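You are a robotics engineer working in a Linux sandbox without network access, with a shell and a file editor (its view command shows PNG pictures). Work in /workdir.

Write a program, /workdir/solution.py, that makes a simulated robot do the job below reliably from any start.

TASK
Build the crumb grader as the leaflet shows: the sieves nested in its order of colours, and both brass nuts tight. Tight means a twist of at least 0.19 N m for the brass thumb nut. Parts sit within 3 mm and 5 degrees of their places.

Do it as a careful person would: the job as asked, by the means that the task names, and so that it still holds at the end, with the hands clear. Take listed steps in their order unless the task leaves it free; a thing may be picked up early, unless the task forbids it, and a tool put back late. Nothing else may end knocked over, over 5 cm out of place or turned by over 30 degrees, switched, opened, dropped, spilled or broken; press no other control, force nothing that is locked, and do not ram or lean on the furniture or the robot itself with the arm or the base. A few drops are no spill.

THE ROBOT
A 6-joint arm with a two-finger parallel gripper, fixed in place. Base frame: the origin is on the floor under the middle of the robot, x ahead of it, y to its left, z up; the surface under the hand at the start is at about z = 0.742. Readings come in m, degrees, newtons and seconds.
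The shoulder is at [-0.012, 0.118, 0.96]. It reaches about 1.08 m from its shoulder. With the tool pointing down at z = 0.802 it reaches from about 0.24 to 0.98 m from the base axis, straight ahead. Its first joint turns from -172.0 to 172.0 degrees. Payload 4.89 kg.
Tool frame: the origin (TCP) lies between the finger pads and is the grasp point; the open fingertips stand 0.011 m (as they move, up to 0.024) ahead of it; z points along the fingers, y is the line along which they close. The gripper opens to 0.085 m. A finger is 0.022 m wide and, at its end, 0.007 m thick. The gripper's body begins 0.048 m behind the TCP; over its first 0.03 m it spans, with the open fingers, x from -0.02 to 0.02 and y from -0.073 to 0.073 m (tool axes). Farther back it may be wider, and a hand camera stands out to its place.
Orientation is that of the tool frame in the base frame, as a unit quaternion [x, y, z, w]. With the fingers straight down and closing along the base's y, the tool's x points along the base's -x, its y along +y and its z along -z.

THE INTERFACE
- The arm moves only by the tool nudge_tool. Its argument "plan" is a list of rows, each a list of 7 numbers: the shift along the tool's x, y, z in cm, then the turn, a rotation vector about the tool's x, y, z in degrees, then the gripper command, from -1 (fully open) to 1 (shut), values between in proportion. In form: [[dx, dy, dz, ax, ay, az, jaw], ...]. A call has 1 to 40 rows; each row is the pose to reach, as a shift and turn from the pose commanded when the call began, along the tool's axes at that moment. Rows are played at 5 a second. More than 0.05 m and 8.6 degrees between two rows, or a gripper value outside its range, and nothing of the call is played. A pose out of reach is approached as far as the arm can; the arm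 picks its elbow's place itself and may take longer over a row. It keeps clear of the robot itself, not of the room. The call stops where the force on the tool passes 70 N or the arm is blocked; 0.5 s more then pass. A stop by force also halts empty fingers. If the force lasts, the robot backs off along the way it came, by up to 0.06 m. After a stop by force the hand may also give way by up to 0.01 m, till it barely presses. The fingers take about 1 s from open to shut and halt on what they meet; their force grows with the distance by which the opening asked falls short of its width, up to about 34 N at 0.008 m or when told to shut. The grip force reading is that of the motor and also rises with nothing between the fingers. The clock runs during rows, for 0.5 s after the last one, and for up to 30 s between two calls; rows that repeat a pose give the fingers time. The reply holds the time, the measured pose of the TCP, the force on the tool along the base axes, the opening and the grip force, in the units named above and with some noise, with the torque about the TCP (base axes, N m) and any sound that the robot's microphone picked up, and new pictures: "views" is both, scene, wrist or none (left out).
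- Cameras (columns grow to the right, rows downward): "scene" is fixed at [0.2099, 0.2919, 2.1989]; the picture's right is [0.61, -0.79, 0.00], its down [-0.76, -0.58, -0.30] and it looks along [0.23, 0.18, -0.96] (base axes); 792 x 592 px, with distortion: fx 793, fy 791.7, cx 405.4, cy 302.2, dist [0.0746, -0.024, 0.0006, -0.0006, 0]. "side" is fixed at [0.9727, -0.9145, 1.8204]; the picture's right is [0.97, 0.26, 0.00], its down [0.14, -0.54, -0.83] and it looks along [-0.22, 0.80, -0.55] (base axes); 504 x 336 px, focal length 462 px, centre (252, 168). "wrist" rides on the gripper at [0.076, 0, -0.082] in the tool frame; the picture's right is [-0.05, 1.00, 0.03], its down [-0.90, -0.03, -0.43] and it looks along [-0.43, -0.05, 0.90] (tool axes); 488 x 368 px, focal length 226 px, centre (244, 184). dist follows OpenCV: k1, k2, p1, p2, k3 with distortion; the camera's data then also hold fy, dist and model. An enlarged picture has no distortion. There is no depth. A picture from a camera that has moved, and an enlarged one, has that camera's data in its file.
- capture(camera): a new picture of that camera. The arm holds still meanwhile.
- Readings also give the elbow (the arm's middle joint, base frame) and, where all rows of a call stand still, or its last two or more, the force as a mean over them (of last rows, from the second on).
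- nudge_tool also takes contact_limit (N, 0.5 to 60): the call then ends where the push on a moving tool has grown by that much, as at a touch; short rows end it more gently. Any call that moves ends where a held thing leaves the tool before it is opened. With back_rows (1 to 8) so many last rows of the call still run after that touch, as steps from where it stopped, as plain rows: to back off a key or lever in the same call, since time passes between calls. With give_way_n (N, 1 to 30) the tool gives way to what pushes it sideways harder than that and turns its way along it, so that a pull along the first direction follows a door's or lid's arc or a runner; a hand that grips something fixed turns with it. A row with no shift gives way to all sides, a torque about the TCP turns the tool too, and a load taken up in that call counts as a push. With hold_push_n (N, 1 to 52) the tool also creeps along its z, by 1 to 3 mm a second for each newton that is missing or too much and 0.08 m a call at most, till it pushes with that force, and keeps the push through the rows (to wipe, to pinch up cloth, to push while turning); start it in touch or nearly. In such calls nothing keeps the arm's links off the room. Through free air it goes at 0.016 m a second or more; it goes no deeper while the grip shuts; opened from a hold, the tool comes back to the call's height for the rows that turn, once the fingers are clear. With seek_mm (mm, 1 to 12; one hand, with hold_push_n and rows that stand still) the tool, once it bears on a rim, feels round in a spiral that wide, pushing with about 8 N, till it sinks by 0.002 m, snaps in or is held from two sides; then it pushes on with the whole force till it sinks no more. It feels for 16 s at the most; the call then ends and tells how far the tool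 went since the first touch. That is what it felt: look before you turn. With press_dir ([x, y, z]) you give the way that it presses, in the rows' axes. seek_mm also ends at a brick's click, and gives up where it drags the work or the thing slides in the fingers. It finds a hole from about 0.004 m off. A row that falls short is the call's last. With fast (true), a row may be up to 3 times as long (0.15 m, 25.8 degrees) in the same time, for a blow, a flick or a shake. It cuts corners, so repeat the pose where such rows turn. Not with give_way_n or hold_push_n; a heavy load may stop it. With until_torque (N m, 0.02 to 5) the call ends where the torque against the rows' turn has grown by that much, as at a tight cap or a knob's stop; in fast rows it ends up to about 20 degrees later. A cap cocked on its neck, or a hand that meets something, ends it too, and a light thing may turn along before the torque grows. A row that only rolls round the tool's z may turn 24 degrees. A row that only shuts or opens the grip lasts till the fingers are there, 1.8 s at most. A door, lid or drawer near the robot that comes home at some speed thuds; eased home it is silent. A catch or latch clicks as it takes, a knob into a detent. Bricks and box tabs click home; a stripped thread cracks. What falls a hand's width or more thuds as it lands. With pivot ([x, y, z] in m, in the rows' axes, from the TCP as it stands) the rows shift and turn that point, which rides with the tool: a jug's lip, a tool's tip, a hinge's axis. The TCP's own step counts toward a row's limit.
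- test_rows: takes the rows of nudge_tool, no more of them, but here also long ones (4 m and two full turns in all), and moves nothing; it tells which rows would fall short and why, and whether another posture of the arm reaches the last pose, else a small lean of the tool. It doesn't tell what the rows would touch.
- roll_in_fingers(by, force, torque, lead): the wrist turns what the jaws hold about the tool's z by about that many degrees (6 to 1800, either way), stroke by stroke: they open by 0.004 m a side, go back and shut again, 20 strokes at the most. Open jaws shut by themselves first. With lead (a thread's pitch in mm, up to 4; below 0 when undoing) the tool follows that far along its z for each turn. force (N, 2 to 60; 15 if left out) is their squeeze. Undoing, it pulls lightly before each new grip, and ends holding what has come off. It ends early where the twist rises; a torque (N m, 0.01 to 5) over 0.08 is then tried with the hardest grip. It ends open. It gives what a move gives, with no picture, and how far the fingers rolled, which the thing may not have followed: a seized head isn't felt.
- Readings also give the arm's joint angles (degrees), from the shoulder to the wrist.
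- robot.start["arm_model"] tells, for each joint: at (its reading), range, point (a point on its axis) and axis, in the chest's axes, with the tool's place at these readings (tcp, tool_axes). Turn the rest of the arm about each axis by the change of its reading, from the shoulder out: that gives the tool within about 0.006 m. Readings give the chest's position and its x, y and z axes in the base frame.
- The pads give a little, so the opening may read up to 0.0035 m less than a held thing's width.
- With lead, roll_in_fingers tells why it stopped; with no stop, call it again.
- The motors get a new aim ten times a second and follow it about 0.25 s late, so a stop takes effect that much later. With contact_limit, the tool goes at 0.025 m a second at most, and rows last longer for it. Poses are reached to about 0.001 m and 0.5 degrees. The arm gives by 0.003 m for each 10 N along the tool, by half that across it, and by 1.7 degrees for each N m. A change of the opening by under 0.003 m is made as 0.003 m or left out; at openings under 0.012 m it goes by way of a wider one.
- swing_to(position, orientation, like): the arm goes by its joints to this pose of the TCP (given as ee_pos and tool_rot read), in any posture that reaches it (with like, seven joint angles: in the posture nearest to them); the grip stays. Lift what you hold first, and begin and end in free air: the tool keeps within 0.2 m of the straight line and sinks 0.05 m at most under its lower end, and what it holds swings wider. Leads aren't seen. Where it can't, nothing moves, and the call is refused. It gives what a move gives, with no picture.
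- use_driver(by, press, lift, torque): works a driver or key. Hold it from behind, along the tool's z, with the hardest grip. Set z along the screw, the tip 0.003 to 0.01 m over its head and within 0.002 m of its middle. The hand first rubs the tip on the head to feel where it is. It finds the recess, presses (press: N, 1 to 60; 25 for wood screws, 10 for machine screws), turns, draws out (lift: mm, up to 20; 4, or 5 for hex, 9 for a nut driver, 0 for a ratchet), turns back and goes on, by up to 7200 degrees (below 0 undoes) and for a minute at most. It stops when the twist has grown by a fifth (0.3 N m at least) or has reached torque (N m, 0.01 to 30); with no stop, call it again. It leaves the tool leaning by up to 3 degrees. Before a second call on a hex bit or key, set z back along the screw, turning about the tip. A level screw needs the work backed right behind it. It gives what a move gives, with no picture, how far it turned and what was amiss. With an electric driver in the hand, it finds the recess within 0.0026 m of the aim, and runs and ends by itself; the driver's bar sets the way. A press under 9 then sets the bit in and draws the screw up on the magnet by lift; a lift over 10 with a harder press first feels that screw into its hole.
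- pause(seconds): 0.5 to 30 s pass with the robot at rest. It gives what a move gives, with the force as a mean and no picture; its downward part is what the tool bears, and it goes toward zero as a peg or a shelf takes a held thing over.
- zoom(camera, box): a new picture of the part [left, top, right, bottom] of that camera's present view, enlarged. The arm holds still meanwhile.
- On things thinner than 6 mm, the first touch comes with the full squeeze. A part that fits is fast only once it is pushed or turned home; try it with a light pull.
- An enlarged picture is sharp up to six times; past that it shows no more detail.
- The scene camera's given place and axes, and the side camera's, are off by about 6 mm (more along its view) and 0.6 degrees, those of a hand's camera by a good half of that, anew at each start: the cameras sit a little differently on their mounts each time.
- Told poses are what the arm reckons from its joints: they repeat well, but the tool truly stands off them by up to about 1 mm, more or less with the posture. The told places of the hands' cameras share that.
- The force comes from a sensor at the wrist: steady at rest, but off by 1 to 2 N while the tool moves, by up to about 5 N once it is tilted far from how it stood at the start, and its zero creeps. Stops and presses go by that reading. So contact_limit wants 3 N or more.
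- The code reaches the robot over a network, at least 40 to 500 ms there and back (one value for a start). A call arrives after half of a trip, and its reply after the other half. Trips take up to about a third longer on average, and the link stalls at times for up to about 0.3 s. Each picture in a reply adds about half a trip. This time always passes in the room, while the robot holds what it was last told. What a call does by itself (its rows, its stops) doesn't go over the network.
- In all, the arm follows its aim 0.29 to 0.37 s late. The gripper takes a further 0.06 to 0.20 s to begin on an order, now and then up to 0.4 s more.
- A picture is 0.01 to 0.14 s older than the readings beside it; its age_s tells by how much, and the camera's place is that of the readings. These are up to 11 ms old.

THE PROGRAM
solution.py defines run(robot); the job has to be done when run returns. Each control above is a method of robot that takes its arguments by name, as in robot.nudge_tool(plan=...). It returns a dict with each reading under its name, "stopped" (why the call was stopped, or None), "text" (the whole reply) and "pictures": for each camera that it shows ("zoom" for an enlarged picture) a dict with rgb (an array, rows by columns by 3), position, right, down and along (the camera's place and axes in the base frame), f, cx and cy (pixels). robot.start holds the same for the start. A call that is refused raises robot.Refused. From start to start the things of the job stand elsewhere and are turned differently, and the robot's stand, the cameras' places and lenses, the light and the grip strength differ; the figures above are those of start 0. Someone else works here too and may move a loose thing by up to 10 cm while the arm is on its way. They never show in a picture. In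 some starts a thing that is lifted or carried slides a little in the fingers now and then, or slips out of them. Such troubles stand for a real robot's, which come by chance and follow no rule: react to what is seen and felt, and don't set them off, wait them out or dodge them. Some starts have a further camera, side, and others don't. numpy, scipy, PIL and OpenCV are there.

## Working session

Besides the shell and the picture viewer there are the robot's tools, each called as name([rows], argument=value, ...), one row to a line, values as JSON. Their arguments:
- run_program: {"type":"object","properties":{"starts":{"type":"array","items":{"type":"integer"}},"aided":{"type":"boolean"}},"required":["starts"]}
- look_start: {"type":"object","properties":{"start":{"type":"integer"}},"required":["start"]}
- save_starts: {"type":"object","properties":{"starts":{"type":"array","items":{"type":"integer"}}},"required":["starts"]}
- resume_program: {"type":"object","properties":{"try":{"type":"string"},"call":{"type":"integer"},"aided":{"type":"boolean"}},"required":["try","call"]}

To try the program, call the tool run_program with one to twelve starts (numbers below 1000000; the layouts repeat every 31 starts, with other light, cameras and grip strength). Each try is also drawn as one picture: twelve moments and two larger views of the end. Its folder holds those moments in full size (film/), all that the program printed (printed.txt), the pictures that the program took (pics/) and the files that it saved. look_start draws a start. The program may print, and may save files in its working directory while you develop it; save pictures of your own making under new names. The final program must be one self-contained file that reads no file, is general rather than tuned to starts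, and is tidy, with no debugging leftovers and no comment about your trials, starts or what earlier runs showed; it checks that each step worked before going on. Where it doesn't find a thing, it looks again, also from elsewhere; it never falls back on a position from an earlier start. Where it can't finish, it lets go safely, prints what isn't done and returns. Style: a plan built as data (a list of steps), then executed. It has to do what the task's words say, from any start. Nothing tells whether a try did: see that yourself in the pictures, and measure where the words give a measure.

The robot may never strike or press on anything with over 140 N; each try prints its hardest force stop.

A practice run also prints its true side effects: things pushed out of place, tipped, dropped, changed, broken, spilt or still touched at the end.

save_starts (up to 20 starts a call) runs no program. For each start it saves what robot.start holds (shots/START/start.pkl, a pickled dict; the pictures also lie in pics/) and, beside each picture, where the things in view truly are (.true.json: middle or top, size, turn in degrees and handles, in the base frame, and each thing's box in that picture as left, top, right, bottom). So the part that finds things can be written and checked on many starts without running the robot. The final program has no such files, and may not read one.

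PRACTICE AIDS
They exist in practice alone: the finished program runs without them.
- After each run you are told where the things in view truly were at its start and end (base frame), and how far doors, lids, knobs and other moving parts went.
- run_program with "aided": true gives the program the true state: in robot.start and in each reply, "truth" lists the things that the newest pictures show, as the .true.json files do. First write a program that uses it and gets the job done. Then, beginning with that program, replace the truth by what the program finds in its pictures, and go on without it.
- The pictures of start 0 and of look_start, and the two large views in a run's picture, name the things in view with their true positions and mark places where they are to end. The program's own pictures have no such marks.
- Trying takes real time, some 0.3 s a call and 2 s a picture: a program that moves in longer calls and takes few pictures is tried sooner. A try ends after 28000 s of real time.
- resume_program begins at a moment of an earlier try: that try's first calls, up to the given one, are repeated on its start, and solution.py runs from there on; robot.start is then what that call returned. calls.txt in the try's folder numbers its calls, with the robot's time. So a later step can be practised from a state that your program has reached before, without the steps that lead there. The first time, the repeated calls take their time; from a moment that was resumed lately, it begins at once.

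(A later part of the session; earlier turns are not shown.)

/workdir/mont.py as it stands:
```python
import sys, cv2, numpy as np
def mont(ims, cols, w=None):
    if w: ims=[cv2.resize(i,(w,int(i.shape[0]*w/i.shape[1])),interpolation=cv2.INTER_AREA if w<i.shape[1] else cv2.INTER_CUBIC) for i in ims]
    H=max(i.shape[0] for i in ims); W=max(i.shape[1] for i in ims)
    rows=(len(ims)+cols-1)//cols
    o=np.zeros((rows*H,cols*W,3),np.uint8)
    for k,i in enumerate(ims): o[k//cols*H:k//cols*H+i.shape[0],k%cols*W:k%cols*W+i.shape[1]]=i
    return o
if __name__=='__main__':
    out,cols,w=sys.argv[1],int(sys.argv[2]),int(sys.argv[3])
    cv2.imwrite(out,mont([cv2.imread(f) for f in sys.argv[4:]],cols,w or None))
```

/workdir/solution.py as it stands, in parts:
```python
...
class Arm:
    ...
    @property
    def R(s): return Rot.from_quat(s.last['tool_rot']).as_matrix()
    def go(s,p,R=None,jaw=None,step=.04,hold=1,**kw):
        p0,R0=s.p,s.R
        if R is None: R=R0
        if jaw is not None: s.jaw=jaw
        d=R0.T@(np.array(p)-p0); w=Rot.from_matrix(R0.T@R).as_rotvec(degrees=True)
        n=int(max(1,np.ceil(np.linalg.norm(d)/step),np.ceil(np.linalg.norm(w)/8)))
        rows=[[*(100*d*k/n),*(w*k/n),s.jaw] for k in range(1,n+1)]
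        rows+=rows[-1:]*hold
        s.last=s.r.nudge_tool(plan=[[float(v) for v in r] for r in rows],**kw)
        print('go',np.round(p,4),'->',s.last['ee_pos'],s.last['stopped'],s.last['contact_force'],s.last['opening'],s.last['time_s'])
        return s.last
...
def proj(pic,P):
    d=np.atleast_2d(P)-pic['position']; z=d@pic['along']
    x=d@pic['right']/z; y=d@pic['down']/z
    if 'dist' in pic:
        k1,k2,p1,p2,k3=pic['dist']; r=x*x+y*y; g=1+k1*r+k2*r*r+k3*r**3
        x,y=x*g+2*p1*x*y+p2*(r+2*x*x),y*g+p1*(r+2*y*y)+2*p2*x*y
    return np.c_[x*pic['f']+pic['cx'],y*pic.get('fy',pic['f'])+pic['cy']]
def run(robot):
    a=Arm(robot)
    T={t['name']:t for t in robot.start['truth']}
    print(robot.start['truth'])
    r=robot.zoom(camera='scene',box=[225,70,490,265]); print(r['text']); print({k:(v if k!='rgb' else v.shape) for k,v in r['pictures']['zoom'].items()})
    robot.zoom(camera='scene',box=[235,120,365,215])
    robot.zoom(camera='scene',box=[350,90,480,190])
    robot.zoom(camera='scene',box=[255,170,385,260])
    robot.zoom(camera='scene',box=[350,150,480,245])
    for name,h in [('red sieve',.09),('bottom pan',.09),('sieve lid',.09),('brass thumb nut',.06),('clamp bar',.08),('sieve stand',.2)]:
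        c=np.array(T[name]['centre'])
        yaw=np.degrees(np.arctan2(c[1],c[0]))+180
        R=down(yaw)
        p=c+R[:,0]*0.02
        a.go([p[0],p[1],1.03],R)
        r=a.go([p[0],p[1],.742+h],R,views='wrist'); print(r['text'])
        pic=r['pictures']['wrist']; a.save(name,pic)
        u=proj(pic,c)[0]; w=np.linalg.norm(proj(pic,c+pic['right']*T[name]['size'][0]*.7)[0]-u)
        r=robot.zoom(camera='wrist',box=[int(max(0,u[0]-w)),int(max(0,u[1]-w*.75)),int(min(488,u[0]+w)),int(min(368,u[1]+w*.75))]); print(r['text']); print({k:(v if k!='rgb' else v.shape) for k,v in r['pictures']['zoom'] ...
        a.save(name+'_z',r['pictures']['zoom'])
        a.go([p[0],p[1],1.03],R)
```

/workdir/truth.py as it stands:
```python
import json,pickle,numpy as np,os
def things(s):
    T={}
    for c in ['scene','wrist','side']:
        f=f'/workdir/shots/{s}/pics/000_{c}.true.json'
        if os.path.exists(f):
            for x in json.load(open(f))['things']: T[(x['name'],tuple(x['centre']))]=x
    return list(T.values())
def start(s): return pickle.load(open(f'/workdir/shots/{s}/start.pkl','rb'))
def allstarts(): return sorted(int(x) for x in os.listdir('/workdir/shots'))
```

View /workdir/runs/003_start0/film.png

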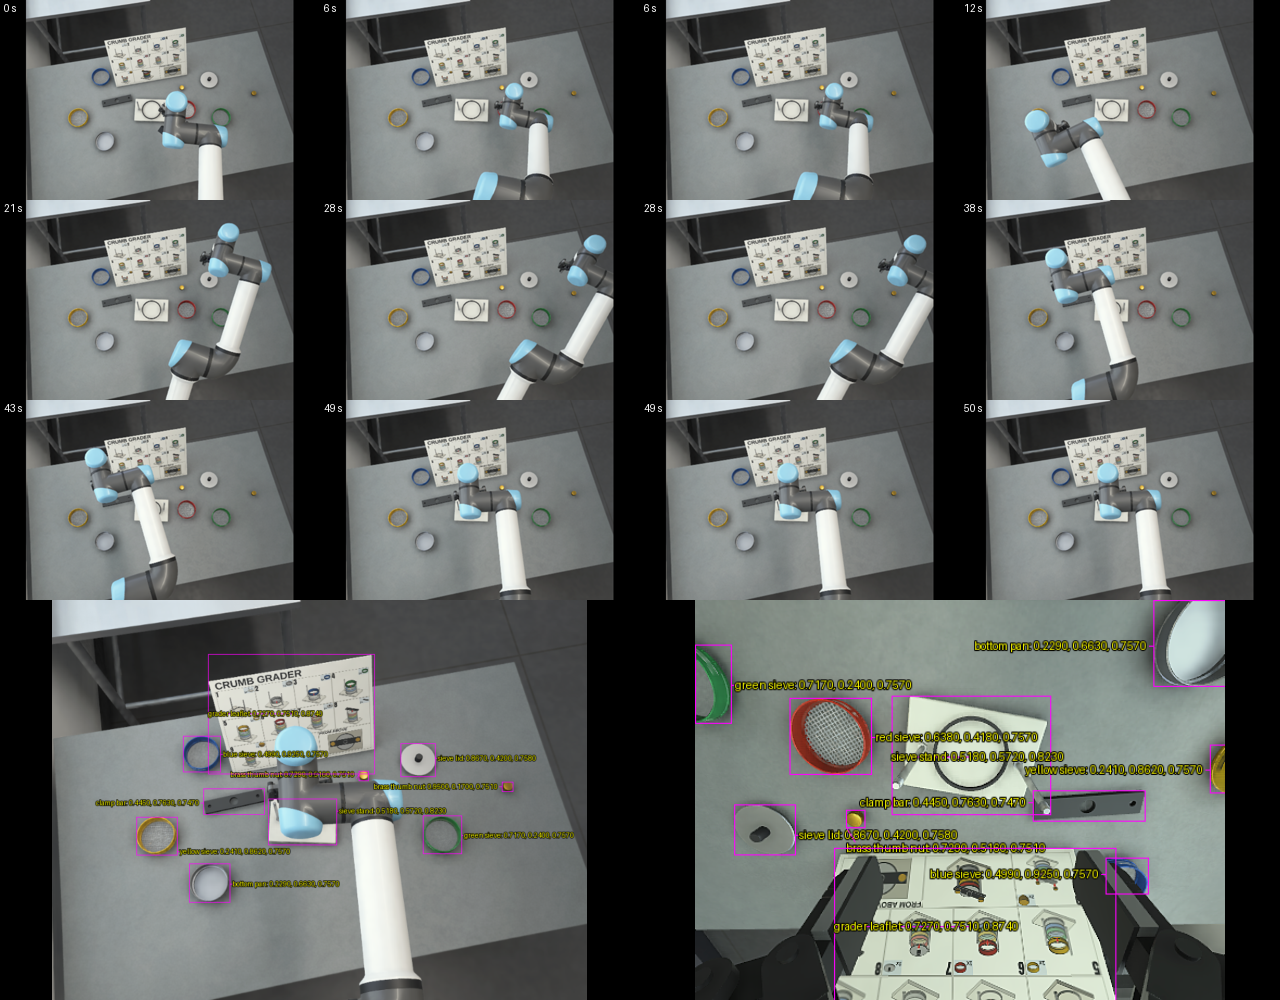

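```bash
cd /workdir; python3 - <<'E'
from truth import *
for s in allstarts():
    t=things(s); t0=things(s%31)
    a={(x['name'],tuple(x['centre']),x['tilt']) for x in t if 'leaf' not in x['name']};b={(x['name'],tuple(x['centre']),x['tilt']) for x in t0 if 'leaf' not in x['name']}
    if a!=b: print(s,a-b,b-a)
L={}
for s in allstarts():
    for x in things(s):
        if 'leaf' in x['name']: L[s%31]=x
for k in sorted(L): print(k,L[k]['centre'],L[k]['size'],L[k]['yaw'], [x['size'][0] for x in things(k) if 'stand' in x['name']])
print()
for s in range(31):
    print(s,[(x['name'][:9],round(float(np.hypot(x['centre'][0]-.06,x['centre'][1])),2)) for x in things(s) if np.hypot(x['centre'][0]-.06,x['centre'][1])>.9 and 'leaf' not in x['name']])
E
```

```text
32 {('brass thumb nut', (0.853, 0.435, 0.753), 0), ('yellow sieve', (0.467, 0.85, 0.758), 0)} {('brass thumb nut', (0.853, 0.436, 0.753), 0), ('yellow sieve', (0.466, 0.85, 0.758), 0)}
34 {('sieve lid', (0.336, 0.657, 0.763), 0), ('blue sieve', (0.809, 0.126, 0.762), 0), ('clamp bar', (0.244, 0.942, 0.752), 0), ('green sieve', (0.643, 0.306, 0.762), 0)} {('clamp bar', (0.245, 0.942, 0.752), 0), ('blue sieve', (0.809, 0.125, 0.762), 0), ('sieve lid', (0.336, 0.656, 0.763), 0), ('green sieve', (0.644, 0.306, 0.762), 0)}
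38 {('sieve lid', (0.706, 0.219, 0.763), 0), ('bottom pan', (0.909, -0.098, 0.762), 0), ('blue sieve', (0.74, 0.493, 0.762), 0)} {('bottom pan', (0.909, -0.099, 0.762), 0), ('blue sieve', (0.74, 0.492, 0.762), 0), ('sieve lid', (0.707, 0.219, 0.763), 0)}
80007 {('brass thumb nut', (0.792, -0.222, 0.744), 0), ('brass thumb nut', (0.704, -0.098, 0.744), 0), ('sieve lid', (0.886, 0.408, 0.751), 0), ('green sieve', (0.545, -0.301, 0.75), 0)} {('green sieve', (0.545, -0.3, 0.75), 0), ('brass thumb nut', (0.792, -0.221, 0.744), 0), ('brass thumb nut', (0.704, -0.097, 0.744), 0), ('sieve lid', (0.886, 0.409, 0.751), 0)}
90008 {('brass thumb nut', (0.656, 0.486, 0.754), 0), ('yellow sieve', (0.771, 0.275, 0.76), 0), ('blue sieve', (0.337, 0.508, 0.76), 0), ('clamp bar', (0.41, 0.843, 0.75), 0), ('sieve lid', (0.572, 0.36, 0.76), 0), ('green sieve', (0.379, 0.965, 0.76), 0)} {('yellow sieve', (0.771, 0.276, 0.76), 0), ('green sieve', (0.378, 0.965, 0.76), 0), ('blue sieve', (0.336, 0.508, 0.76), 0), ('sieve lid', (0.572, 0.361, 0.76), 0), ('clamp bar', (0.409, 0.843, 0.75), 0), ('brass thumb nut', (0.656, 0.487, 0.754), 0)}
123456 {('bottom pan', (0.247, 0.658, 0.761), 0), ('clamp bar', (0.476, 0.826, 0.751), 0), ('sieve stand', (0.537, 0.411, 0.826), 0)} {('bottom pan', (0.247, 0.657, 0.761), 0), ('clamp bar', (0.476, 0.825, 0.751), 0), ('sieve stand', (0.538, 0.411, 0.826), 0)}
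400012 {('red sieve', (0.061, 0.649, 0.76), 0)} {('red sieve', (0.06, 0.649, 0.76), 0)}
500013 {('bottom pan', (0.247, 0.658, 0.761), 0), ('clamp bar', (0.476, 0.826, 0.751), 0), ('sieve stand', (0.537, 0.411, 0.826), 0)} {('bottom pan', (0.247, 0.657, 0.761), 0), ('clamp bar', (0.476, 0.825, 0.751), 0), ('sieve stand', (0.538, 0.411, 0.826), 0)}
900017 {('sieve stand', (0.519, 0.509, 0.827), 0), ('bottom pan', (0.279, 0.491, 0.76), 0), ('clamp bar', (0.398, 0.883, 0.749), 0), ('yellow sieve', (0.635, 0.318, 0.76), 0), ('blue sieve', (0.797, 0.376, 0.76), 0), ('red sieve', (0.074, 0.735, 0.76), 0)} {('sieve stand', (0.52, 0.509, 0.827), 0), ('clamp bar', (0.399, 0.883, 0.749), 0), ('bottom pan', (0.28, 0.491, 0.76), 0), ('blue sieve', (0.797, 0.375, 0.76), 0), ('red sieve', (0.074, 0.734, 0.76), 0), ('yellow sieve', (0.635, 0.317, 0.76), 0)}
1 [0.672, 0.637, 0.88] [0.43, 0.197, 0.271] -51.0 [0.177]
3 [0.57, 0.749, 0.885] [0.438, 0.201, 0.276] -45.0 [0.19]
4 [0.898, -0.049, 0.89] [0.444, 0.204, 0.281] -86.0 [0.175]
10 [0.624, 0.679, 0.864] [0.397, 0.182, 0.251] -39.0 [0.185]
11 [0.896, 0.089, 0.871] [0.404, 0.185, 0.255] -91.0 [0.186]
19 [0.636, 0.699, 0.882] [0.433, 0.199, 0.273] -38.0 [0.185]
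24 [0.66, 0.727, 0.874] [0.414, 0.19, 0.262] -44.0 [0.176]
26 [0.463, -0.443, 0.874] [0.422, 0.194, 0.267] 95.0 [0.182]
27 [0.933, 0.127, 0.868] [0.423, 0.194, 0.267] -85.0 [0.186]
28 [0.707, 0.633, 0.878] [0.449, 0.206, 0.284] -44.0 [0.188]

0 [('blue siev', 1.02), ('sieve lid', 0.91), ('brass thu', 0.91)]
1 [('yellow si', 0.94), ('brass thu', 0.9)]
2 [('bottom pa', 0.97)]
3 [('clamp bar', 0.96)]
4 [('sieve lid', 0.96), ('clamp bar', 0.96)]
5 [('green sie', 0.96), ('red sieve', 0.97), ('brass thu', 1.04)]
6 []
7 [('green sie', 1.06), ('clamp bar', 0.98), ('brass thu', 0.94)]
8 [('bottom pa', 0.97), ('clamp bar', 1.01)]
9 []
10 [('red sieve', 0.92)]
11 [('brass thu', 0.9)]
12 [('clamp bar', 0.94)]
13 [('blue siev', 0.92), ('clamp bar', 0.99)]
14 [('clamp bar', 0.92), ('brass thu', 0.93)]
15 [('bottom pa', 0.99), ('green sie', 1.02), ('clamp bar', 0.91), ('brass thu', 0.91)]
16 [('green sie', 0.92)]
17 [('yellow si', 0.96), ('clamp bar', 0.99)]
18 [('clamp bar', 0.96)]
19 [('brass thu', 1.0)]
20 []
21 [('clamp bar', 0.98), ('brass thu', 0.92)]
22 []
23 [('yellow si', 0.91), ('clamp bar', 0.98)]
24 [('bottom pa', 0.94), ('clamp bar', 0.97)]
25 [('clamp bar', 0.95)]
26 [('red sieve', 1.01), ('sieve lid', 0.9), ('clamp bar', 1.05)]
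27 [('bottom pa', 0.9), ('sieve lid', 0.92)]
28 [('clamp bar', 0.93), ('brass thu', 0.92)]
29 [('bottom pa', 0.91), ('yellow si', 0.99), ('clamp bar', 0.92)]
30 [('clamp bar', 0.98), ('brass thu', 0.91), ('brass thu', 0.97)]
```

```bash
cd /workdir; mkdir -p src; cat > src/00_head.py <<'E'
"""Builds the crumb grader: pan, four sieves in the leaflet's order, lid, clamp bar and two tight nuts."""
import heapq
import itertools
from dataclasses import dataclass, field

import cv2
import numpy as np
from scipy.optimize import least_squares
from scipy.spatial.transform import Rotation

UP = np.array([0.0, 0.0, 1.0])


class Trouble(Exception):
    """A step did not work out."""


# ---------------------------------------------------------------- frames (4 x 4 matrices)

def frame(place=(0, 0, 0), turn=(0, 0, 0)):
    """The frame at a place, turned by a rotation vector in degrees."""
    out = np.eye(4)
    out[:3, :3] = cv2.Rodrigues(np.radians(np.asarray(turn, float)))[0]
    out[:3, 3] = place
    return out


def inverse(pose):
    out = np.eye(4)
    out[:3, :3] = pose[:3, :3].T
    out[:3, 3] = -pose[:3, :3].T @ pose[:3, 3]
    return out


def carry(pose, points):
    """Points given in a frame, in that frame's parent."""
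    return np.asarray(points, float) @ pose[:3, :3].T + pose[:3, 3]


def shifted(pose, by):
    out = pose.copy()
    out[:3, 3] += by
    return out


def turn_of(pose):
    return Rotation.from_matrix(pose[:3, :3]).as_rotvec(degrees=True)


def norm(vector):
    return np.linalg.norm(vector, axis=-1)


def unit(vector):
    return vector / np.maximum(norm(vector), 1e-12)[..., None]


def heading(vector):
    return np.degrees(np.arctan2(vector[1], vector[0]))


def angle_between(a, b):
    return np.degrees(np.arccos(np.clip(unit(a) @ unit(b), -1, 1)))


def pointing_down(place, yaw, lean=0.0, tip=0.0):
    """A tool pose with x toward the heading yaw, then leant about its y and tipped about its x."""
    return frame(place, (0, 0, yaw)) @ frame(turn=(180, 0, 0)) @ frame(turn=(0, lean, 0)) @ frame(turn=(tip, 0, 0))


def between(start, end, step=0.02, swing=6.0):
    """Poses on the straight way from start (left out) to end."""
    change = inverse(start) @ end
    shift, turn = change[:3, 3], turn_of(change)
    count = int(max(1, np.ceil(norm(shift) / step), np.ceil(norm(turn) / swing)))
    return [start @ frame(shift * k / count, turn * k / count) for k in range(1, count + 1)]


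E
cat > /tmp/ex.py <<'E'
import pickle
def pose_of(r):
    T=np.eye(4); T[:3,:3]=Rotation.from_quat(r['tool_rot']).as_matrix(); T[:3,3]=r['ee_pos']; return T
def proj(pic,P):
    d=np.atleast_2d(P)-pic['position']; z=d@pic['along']
    return np.c_[d@pic['right']/z*pic['f']+pic['cx'],d@pic['down']/z*pic['f']+pic['cy']]
class A:
    def __init__(s,robot):
        s.r=robot; s.last=robot.start; s.cmd=pose_of(robot.start); s.jaw=-1.; s.data=[]
        w=robot.start['pictures']['wrist']; s.w=w
        C=np.eye(4); C[:3,:3]=np.c_[w['right'],w['down'],w['along']]; C[:3,3]=w['position']; s.mount=inverse(s.cmd)@C
    def go(s,T,hold=1,step=.04,**kw):
        P=between(s.cmd,T,step,8); P+=P[-1:]*hold
        for i in range(0,len(P),40):
            rows=[]
            for p in P[i:i+40]:
                d=inverse(s.cmd)@p; rows.append([float(v) for v in [*(d[:3,3]*100),*turn_of(d),s.jaw]])
            s.last=s.r.nudge_tool(plan=rows,**kw); s.cmd=P[i:i+40][-1]
        s.rep('go',T)
        if s.last['stopped']: s.cmd=pose_of(s.last)
    def rep(s,w,T):
        e=inverse(T)@pose_of(s.last)
        print(w,s.last['ee_pos'],'err',(1000*(pose_of(s.last)[:3,3]-T[:3,3])).round(1),turn_of(e).round(2),s.last['stopped'],s.last['contact_force'],s.last['torque'],s.last['opening'],s.last['grasp_force'],s.last['time_s'])
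    def zoom(s,name,c,rad):
        d=carry(inverse(pose_of(s.last)@s.mount),c); f=s.w['f']
        u=d[:2]/d[2]*f+[244,184]; h=min(184,max(31,rad*f*norm(d)/d[2]**2)); w=h*488/368
        u=np.clip(u,[w,h],[488-w,368-h])
        r=s.r.zoom(camera='wrist',box=[int(round(v)) for v in [u[0]-w,u[1]-h,u[0]+w,u[1]+h]])
        s.data.append((name,r['pictures']['zoom'],{k:v for k,v in s.last.items() if k!='pictures'})); pickle.dump(s.data,open('data.pkl','wb'))
        return r
    def view(s,c,yaw,lean,dist,off=15):
        T=pointing_down((0,0,0),yaw,lean)
        aim=s.mount[:3,3]+dist*np.array([-np.sin(np.radians(off)),0,np.cos(np.radians(off))])
        return shifted(T,np.array(c)-carry(T,aim))
    def far(s,cam,c,rad,name):
        p=s.r.start['pictures'][cam]; u=proj(p,c)[0]; H,W=p['rgb'].shape[:2]; h=rad*p['f']/norm(c-p['position']); w=h*W/H
        u=np.clip(u,[w,h],[W-w,H-h])
        r=s.r.zoom(camera=cam,box=[int(round(v)) for v in [u[0]-w,u[1]-h,u[0]+w,u[1]+h]])
        s.data.append((name,r['pictures']['zoom'],{k:v for k,v in s.last.items() if k!='pictures'})); pickle.dump(s.data,open('data.pkl','wb'))
E
cp /tmp/ex.py ex.py
cat src/00_head.py ex.py - > solution.py <<'E'
def run(robot):
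    a=A(robot)
    T={t['name']:t for t in robot.start['truth'][::-1]}
    st=np.array(T['sieve stand']['centre']); z0=T['sieve stand']['foot_top_z'][0]
    c=np.r_[st[:2],z0+.012]; y0=heading(c-[.06,0,0])+180-11
    for dy,lean,dist in [(0,0,.29),(80,0,.29),(160,0,.29),(70,15,.31),(0,15,.31),(0,-25,.31),(-80,0,.29),(-160,0,.29),(-70,-20,.36)]:
        V=a.view(c,y0+dy,lean,dist); a.go(V,hold=2)
        a.last=robot.pause(seconds=.5); a.rep('pause',V)
        r=a.zoom('stand',c,.1)
    print(list(r.keys()))
    a.go(a.view(c,y0,0,.31))
    for sg in (1,-1):
        yw=np.radians(T['sieve stand']['yaw']); top=np.r_[st[:2]+sg*.066*np.array([np.cos(yw),np.sin(yw)]),T['sieve stand']['foot_top_z'][1]]
        a.go(a.view(top,y0,0,.14),hold=3); a.zoom('top',top,.015)
        a.go(a.view(top,y0,45,.16,25),hold=3); a.zoom('top',top-[0,0,.01],.02)
    a.zoom('standlow',c,.08)
    a.go(a.view(c,y0,0,.36))
    for name,rad in [('blue sieve',.058),('sieve lid',.058),('brass thumb nut',.02),('bottom pan',.058)]:
        c=np.array(T[name]['centre']); y0=heading(c-[.06,0,0])+180-11
        a.go(a.view(c,y0,0,.33))
        for dy in (100,0):
            a.go(a.view(c,y0+dy,0,.17),hold=3); a.zoom(name,c,rad)
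        a.go(a.view(c,y0,25,.2),hold=3); a.zoom(name,c,rad)
        a.go(a.view(c,y0,0,.33))
    for dy in (0,90):
        P=pointing_down([.55,0,.95],90+dy); a.go(P,hold=3)
        a.far('side',P[:3,3]+[0,0,.08],.15,'grip'); a.far('scene',P[:3,3]+[0,0,.1],.2,'grip')
E
```

```text
(no output)
```

run_program(starts=[22], aided=true)

```text
start 22: the program ran to its end; ended at 136 s after 76 calls; force stops 0; side effects: none; picture: runs/005_start22/film.png
truly, at the start (base frame, m): sieve stand middle [0.539, 0.485, 0.816], turned 100.0 degrees; bottom pan middle [0.723, 0.158, 0.752], turned 11.0 degrees; blue sieve middle [0.719, 0.404, 0.752], turned 140.0 degrees; green sieve middle [0.355, 0.671, 0.752], turned -150.0 degrees; yellow sieve middle [0.179, 0.519, 0.752], turned 133.0 degrees; red sieve middle [0.169, 0.784, 0.752], turned -19.0 degrees; sieve lid middle [0.4, 0.261, 0.753], turned 151.0 degrees; clamp bar middle [-0.032, 0.709, 0.742], turned 79.0 degrees; brass thumb nut middle [0.862, 0.223, 0.747], turned -154.0 degrees; brass thumb nut middle [0.563, 0.246, 0.747], turned 70.0 degrees
truly, at the end (base frame, m): sieve stand middle [0.539, 0.485, 0.816], turned 100.0 degrees; bottom pan middle [0.723, 0.157, 0.752], turned 11.0 degrees; blue sieve middle [0.719, 0.404, 0.752], turned 140.0 degrees; green sieve middle [0.355, 0.671, 0.752], turned -150.0 degrees; yellow sieve middle [0.179, 0.519, 0.752], turned 133.0 degrees; red sieve middle [0.169, 0.784, 0.752], turned -19.0 degrees; sieve lid middle [0.42, 0.292, 0.753], turned 88.0 degrees; clamp bar middle [-0.032, 0.709, 0.742], turned 79.0 degrees; brass thumb nut middle [0.862, 0.223, 0.747], turned -154.0 degrees; brass thumb nut middle [0.563, 0.246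, 0.747], turned 70.0 degrees
 0.8751] err [14.4  8.8 37.3] [ -3.77 -16.27  -1.63] None [0.6, 0.5, -0.7] [-0.06, 0.09, 0.05] 0.0851 0.0 74.4
go [0.6968, 0.3918, 0.996] err [-18.3 -13.    9.6] [ -4.09 -16.16  -0.09] None [-0.1, 0.8, 0.2] [-0.12, 0.02, -0.05] 0.0851 0.0 76.9
go [0.3901, 0.2569, 0.8983] err [ -6.   -4.5 -89.1] [ -2.43 -16.76   0.1 ] None [-0.2, 0.7, 0.9] [-0.12, 0.03, -0.04] 0.0851 0.1 79.8
go [0.4056, 0.3102, 0.7578] err [ 29.9  19.9 -75.1] [15.89  1.13  0.06] None [-2.6, -0.6, 22.7] [-0.66, 0.6, -0.09] 0.0836 0.1 83.9
go [0.4625, 0.2991, 0.7615] err [ 29.4  19.2 -71.4] [ -2.37 -16.51  -0.13] None [0.1, 0.7, 1.0] [-0.16, 0.05, -0.06] 0.0851 0.1 88.4
go [0.4913, 0.3134, 0.7775] err [ 26.5  17.7 -61.3] [ -1.87 -16.51  -0.82] None [0.1, 1.3, 0.8] [-0.18, -0.01, 0.06] 0.0851 0.1 91.1
go [0.3894, 0.2565, 0.8977] err [ -6.7  -4.9 -89.7] [ -2.35 -16.63   0.21] None [0.1, 0.4, 1.1] [-0.11, 0.08, -0.05] 0.0851 0.1 93.5
go [0.841, 0.2116, 0.9956] err [-17.5 -13.2  14.2] [ -8.18 -14.36   0.02] None [0.2, 0.2, 0.0] [-0.06, 0.03, -0.04] 0.0851 0.2 97.0
go [0.8687, 0.2711, 0.8517] err [18.3 11.8 24.8] [15.72 -5.62  0.25] None [0.4, 0.6, 1.4] [-0.14, 0.11, -0.03] 0.0851 0.1 101.2
go [0.9174, 0.2393, 0.8586] err [17.6 11.2 31.7] [ -8.28 -14.48   0.02] None [0.0, 0.4, 0.8] [-0.1, 0.04, -0.04] 0.0851 0.1 105.7
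go [0.9386, 0.2402, 0.8677] err [ 3.5  9.3 34.9] [ -7.95 -23.33  -2.89] None [0.0, 0.4, 0.6] [-0.07, 0.0, 0.04] 0.0851 0.0 107.8
go [0.811, 0.2126, 0.9732] err [-47.5 -12.2  -8.2] [ -8.44 -23.22   0.42] None [-0.1, 0.9, 0.6] [-0.16, 0.02, -0.1] 0.0851 0.0 110.5
go [0.6823, 0.1542, 0.9132] err [-37.3  -5.8 -73.2] [ -9.1  -23.05   0.75] None [-0.3, 0.8, 0.8] [-0.14, 0.03, -0.09] 0.0851 0.0 112.4
go [0.7344, 0.2147, 0.7763] err [ 21.6  20.  -55.6] [24.27 -5.    0.68] None [0.0, 1.4, 1.0] [-0.21, 0.08, -0.11] 0.0851 0.1 116.5
go [0.7796, 0.18, 0.7889] err [ 18.6  18.3 -43. ] [ -8.99 -22.94   0.52] None [0.1, 1.2, 0.1] [-0.21, 0.05, -0.12] 0.0851 0.0 121.0
go [0.8103, 0.1793, 0.8078] err [ 14.   16.1 -30. ] [ -8.42 -22.95  -3.3 ] None [-0.1, 1.0, 0.0] [-0.16, 0.0, 0.03] 0.0851 0.0 123.7
go [0.6824, 0.1542, 0.9134] err [-37.2  -5.8 -73. ] [ -9.22 -22.83   0.52] None [0.0, 0.6, 1.0] [-0.15, 0.06, -0.09] 0.0851 0.0 126.2
go [0.5433, 0.0102, 0.7886] err [  -6.7   10.2 -161.4] [-22.46  10.21   0.74] None [-0.2, 0.8, 1.0] [-0.15, 0.04, -0.1] 0.0851 0.0 130.1
go [0.5433, 0.0102, 0.7886] err [  -6.7   10.2 -161.4] [-10.17 -22.76   0.69] None [0.0, 0.8, 0.5] [-0.15, 0.04, -0.08] 0.0851 0.0 134.7
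```

```bash
cd /workdir; head -30 runs/005_start22/printed.txt | cut -c1-170; python3 - <<'E'
import pickle,cv2
from mont import mont
D=pickle.load(open('runs/005_start22/data.pkl','rb'))
print([d[0] for d in D])
cv2.imwrite('v/a.png',mont([d[1]['rgb'][...,::-1] for d in D[:16]],4,440))
E
```

```text
go [0.5434, 0.4911, 0.9461] err [-0.2  0.4  0.3] [-0.36  0.01  0.28] None [-0.1, 0.8, 0.6] [-0.12, -0.04, 0.02] 0.0851 0.0 2.8
pause [0.5434, 0.491, 0.9462] err [-0.2  0.3  0.4] [-0.36  0.01  0.28] None [-0.3, 0.7, 0.3] [-0.11, -0.07, 0.02] 0.0851 0.1 4.1
go [0.5344, 0.4905, 0.9458] err [ 0.2 -0.   0. ] [-0.03 -0.25  0.02] None [0.9, 0.5, -0.2] [-0.05, 0.11, 0.01] 0.0851 0.1 8.0
pause [0.5344, 0.4905, 0.9458] err [ 0.2 -0.   0. ] [-0.03 -0.25  0.12] None [1.0, 0.7, -0.2] [-0.08, 0.13, 0.01] 0.0851 0.0 9.2
go [0.5327, 0.4811, 0.9458] err [-0.  -0.1  0. ] [ 0.24 -0.09  0.22] None [0.3, 0.5, -0.3] [-0.07, 0.06, 0.01] 0.0851 0.1 12.9
pause [0.5327, 0.4812, 0.9458] err [-0. -0.  0.] [ 0.24 -0.09  0.22] None [0.2, 0.6, -0.1] [-0.09, 0.04, 0.01] 0.0851 0.2 14.1
go [0.5227, 0.5402, 0.9576] err [-0.   0.1  0.3] [0.11 0.17 0.19] None [0.5, 0.1, -0.2] [-0.01, 0.04, -0.05] 0.0851 0.1 18.2
pause [0.5227, 0.5401, 0.9576] err [-0.  -0.   0.3] [0.11 0.17 0.19] None [0.5, 0.0, -0.3] [0.0, 0.05, -0.04] 0.0851 0.1 19.4
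go [0.5853, 0.5194, 0.9569] err [ 0.1  0.2 -0.4] [ 0.18 -0.03 -0.  ] None [0.2, 0.0, -0.1] [0.01, 0.01, 0.05] 0.0851 0.0 22.9
pause [0.5852, 0.5194, 0.9569] err [-0.   0.2 -0.4] [ 0.18 -0.03 -0.  ] None [0.2, -0.1, -0.1] [0.02, 0.01, 0.04] 0.0851 0.2 24.1
go [0.4642, 0.4363, 0.9461] err [ 0.1 -0.1  0.4] [-0.01 -0.01 -0.06] None [0.1, 0.4, 0.4] [-0.1, 0.05, -0.06] 0.0851 0.0 26.8
pause [0.4643, 0.4363, 0.946] err [ 0.2 -0.1  0.3] [-0.01 -0.01 -0.06] None [0.1, 0.3, 0.4] [-0.08, 0.06, -0.06] 0.0851 0.1 28.1
go [0.545, 0.4812, 0.9456] err [-0.4 -0.3 -0.2] [ 0.17 -0.19 -0.1 ] None [0.4, 0.4, -0.4] [-0.06, 0.06, 0.0] 0.0851 0.0 31.9
pause [0.5449, 0.4813, 0.9457] err [-0.5 -0.2 -0.1] [ 0.17 -0.19 -0.1 ] None [0.5, 0.3, -0.3] [-0.04, 0.05, 0.01] 0.0851 0.1 33.2
go [0.5367, 0.4785, 0.9459] err [0.1 0.4 0.1] [-0.26 -0.   -0.06] None [0.3, 0.3, 0.1] [-0.02, 0.05, 0.01] 0.0851 0.0 36.8
pause [0.5368, 0.4784, 0.9459] err [0.2 0.3 0.1] [-0.26 -0.   -0.06] None [0.3, 0.4, 0.2] [-0.03, 0.06, 0.01] 0.0851 0.2 38.1
go [0.4586, 0.5454, 0.9937] err [ 0.1  0.1 -0. ] [ 0.08 -0.11  0.07] None [0.5, 0.0, 0.9] [0.0, 0.09, -0.08] 0.0851 0.1 42.2
pause [0.4586, 0.5454, 0.9937] err [ 0.1  0.1 -0. ] [ 0.08 -0.11  0.07] None [0.3, -0.1, 0.7] [0.0, 0.06, -0.07] 0.0851 0.0 43.4
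['stopped', 'text', '2.61 times; it has an f, cx and cy of its own', 'truth', 'pictures']
go [0.5396, 0.4873, 0.9652] err [ 0.3 -0.5  0.1] [0.08 0.14 0.06] None [0.1, 0.8, 0.3] [-0.13, 0.02, 0.0] 0.0851 0.1 46.9
go [0.5637, 0.5778, 0.944] err [-0.5  0.2  0.1] [0.11 0.03 0.06] None [0.4, -0.2, 0.4] [0.03, 0.04, 0.0] 0.0851 0.1 49.0
go [0.5673, 0.5793, 0.9322] err [-2.9 -2.4  6.5] [ -0.09 -16.82  -0.09] None [0.8, 0.6, -0.3] [-0.01, 0.11, 0.09] 0.0851 0.1 51.3
go [0.5822, 0.4438, 0.9319] err [ -4.9  -3.8 -12. ] [ -0.15 -16.66  -0.1 ] None [0.3, 0.1, 0.7] [-0.05, 0.1, -0.03] 0.0851 0.0 54.5
go [0.5922, 0.4504, 0.9164] err [-0.9 -1.3 -9.3] [ -0.1  -16.69  -0.13] None [1.4, 0.7, 0.1] [-0.01, 0.15, 0.07] 0.0851 0.0 57.6
go [0.5077, 0.4661, 0.9897] err [-20.9 -14.4 -23.7] [ 3.000e-02 -1.685e+01  1.000e-02] None [0.3, 0.6, 0.5] [-0.11, 0.07, -0.06] 0.0851 0.1 60.6
go [0.697, 0.3919, 0.9955] err [-18.1 -12.9   9.1] [ -3.99 -16.03   0.02] None [0.3, 1.0, 0.8] [-0.19, 0.1, -0.05] 0.0851 0.0 63.0
go [0.7162, 0.4476, 0.849] err [18.3 11.9 17.1] [ 1.667e+01 -1.180e+00  1.000e-02] None [-0.4, 0.3, 0.8] [-0.07, -0.02, -0.02] 0.0851 0.0 67.3
go [0.771, 0.4302, 0.8594] err [17.1 10.9 27.5] [ -4.11 -16.05  -0.09] None [-0.2, 0.6, 1.1] [-0.15, 0.02, -0.05] 0.0851 0.2 71.8
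go [0.8015, 0.4405, 0.8751] err [14.4  8.8 37.3] [ -3.77 -16.27  -1.63] None [0.6, 0.5, -0.7] [-0.06, 0.09, 0.05] 0.0851 0.0 74.4
go [0.6968, 0.3918, 0.996] err [-18.3 -13.    9.6] [ -4.09 -16.16  -0.09] None [-0.1, 0.8, 0.2] [-0.12, 0.02, -0.05] 0.0851 0.0 76.9
['stand', 'stand', 'stand', 'stand', 'stand', 'stand', 'stand', 'stand', 'stand', 'top', 'top', 'top', 'top', 'standlow', 'blue sieve', 'blue sieve', 'blue sieve', 'sieve lid', 'sieve lid', 'sieve lid', 'brass thumb nut', 'brass thumb nut', 'brass thumb nut', 'bottom pan', 'bottom pan', 'bottom pan', 'grip', 'grip', 'grip', 'grip']
```

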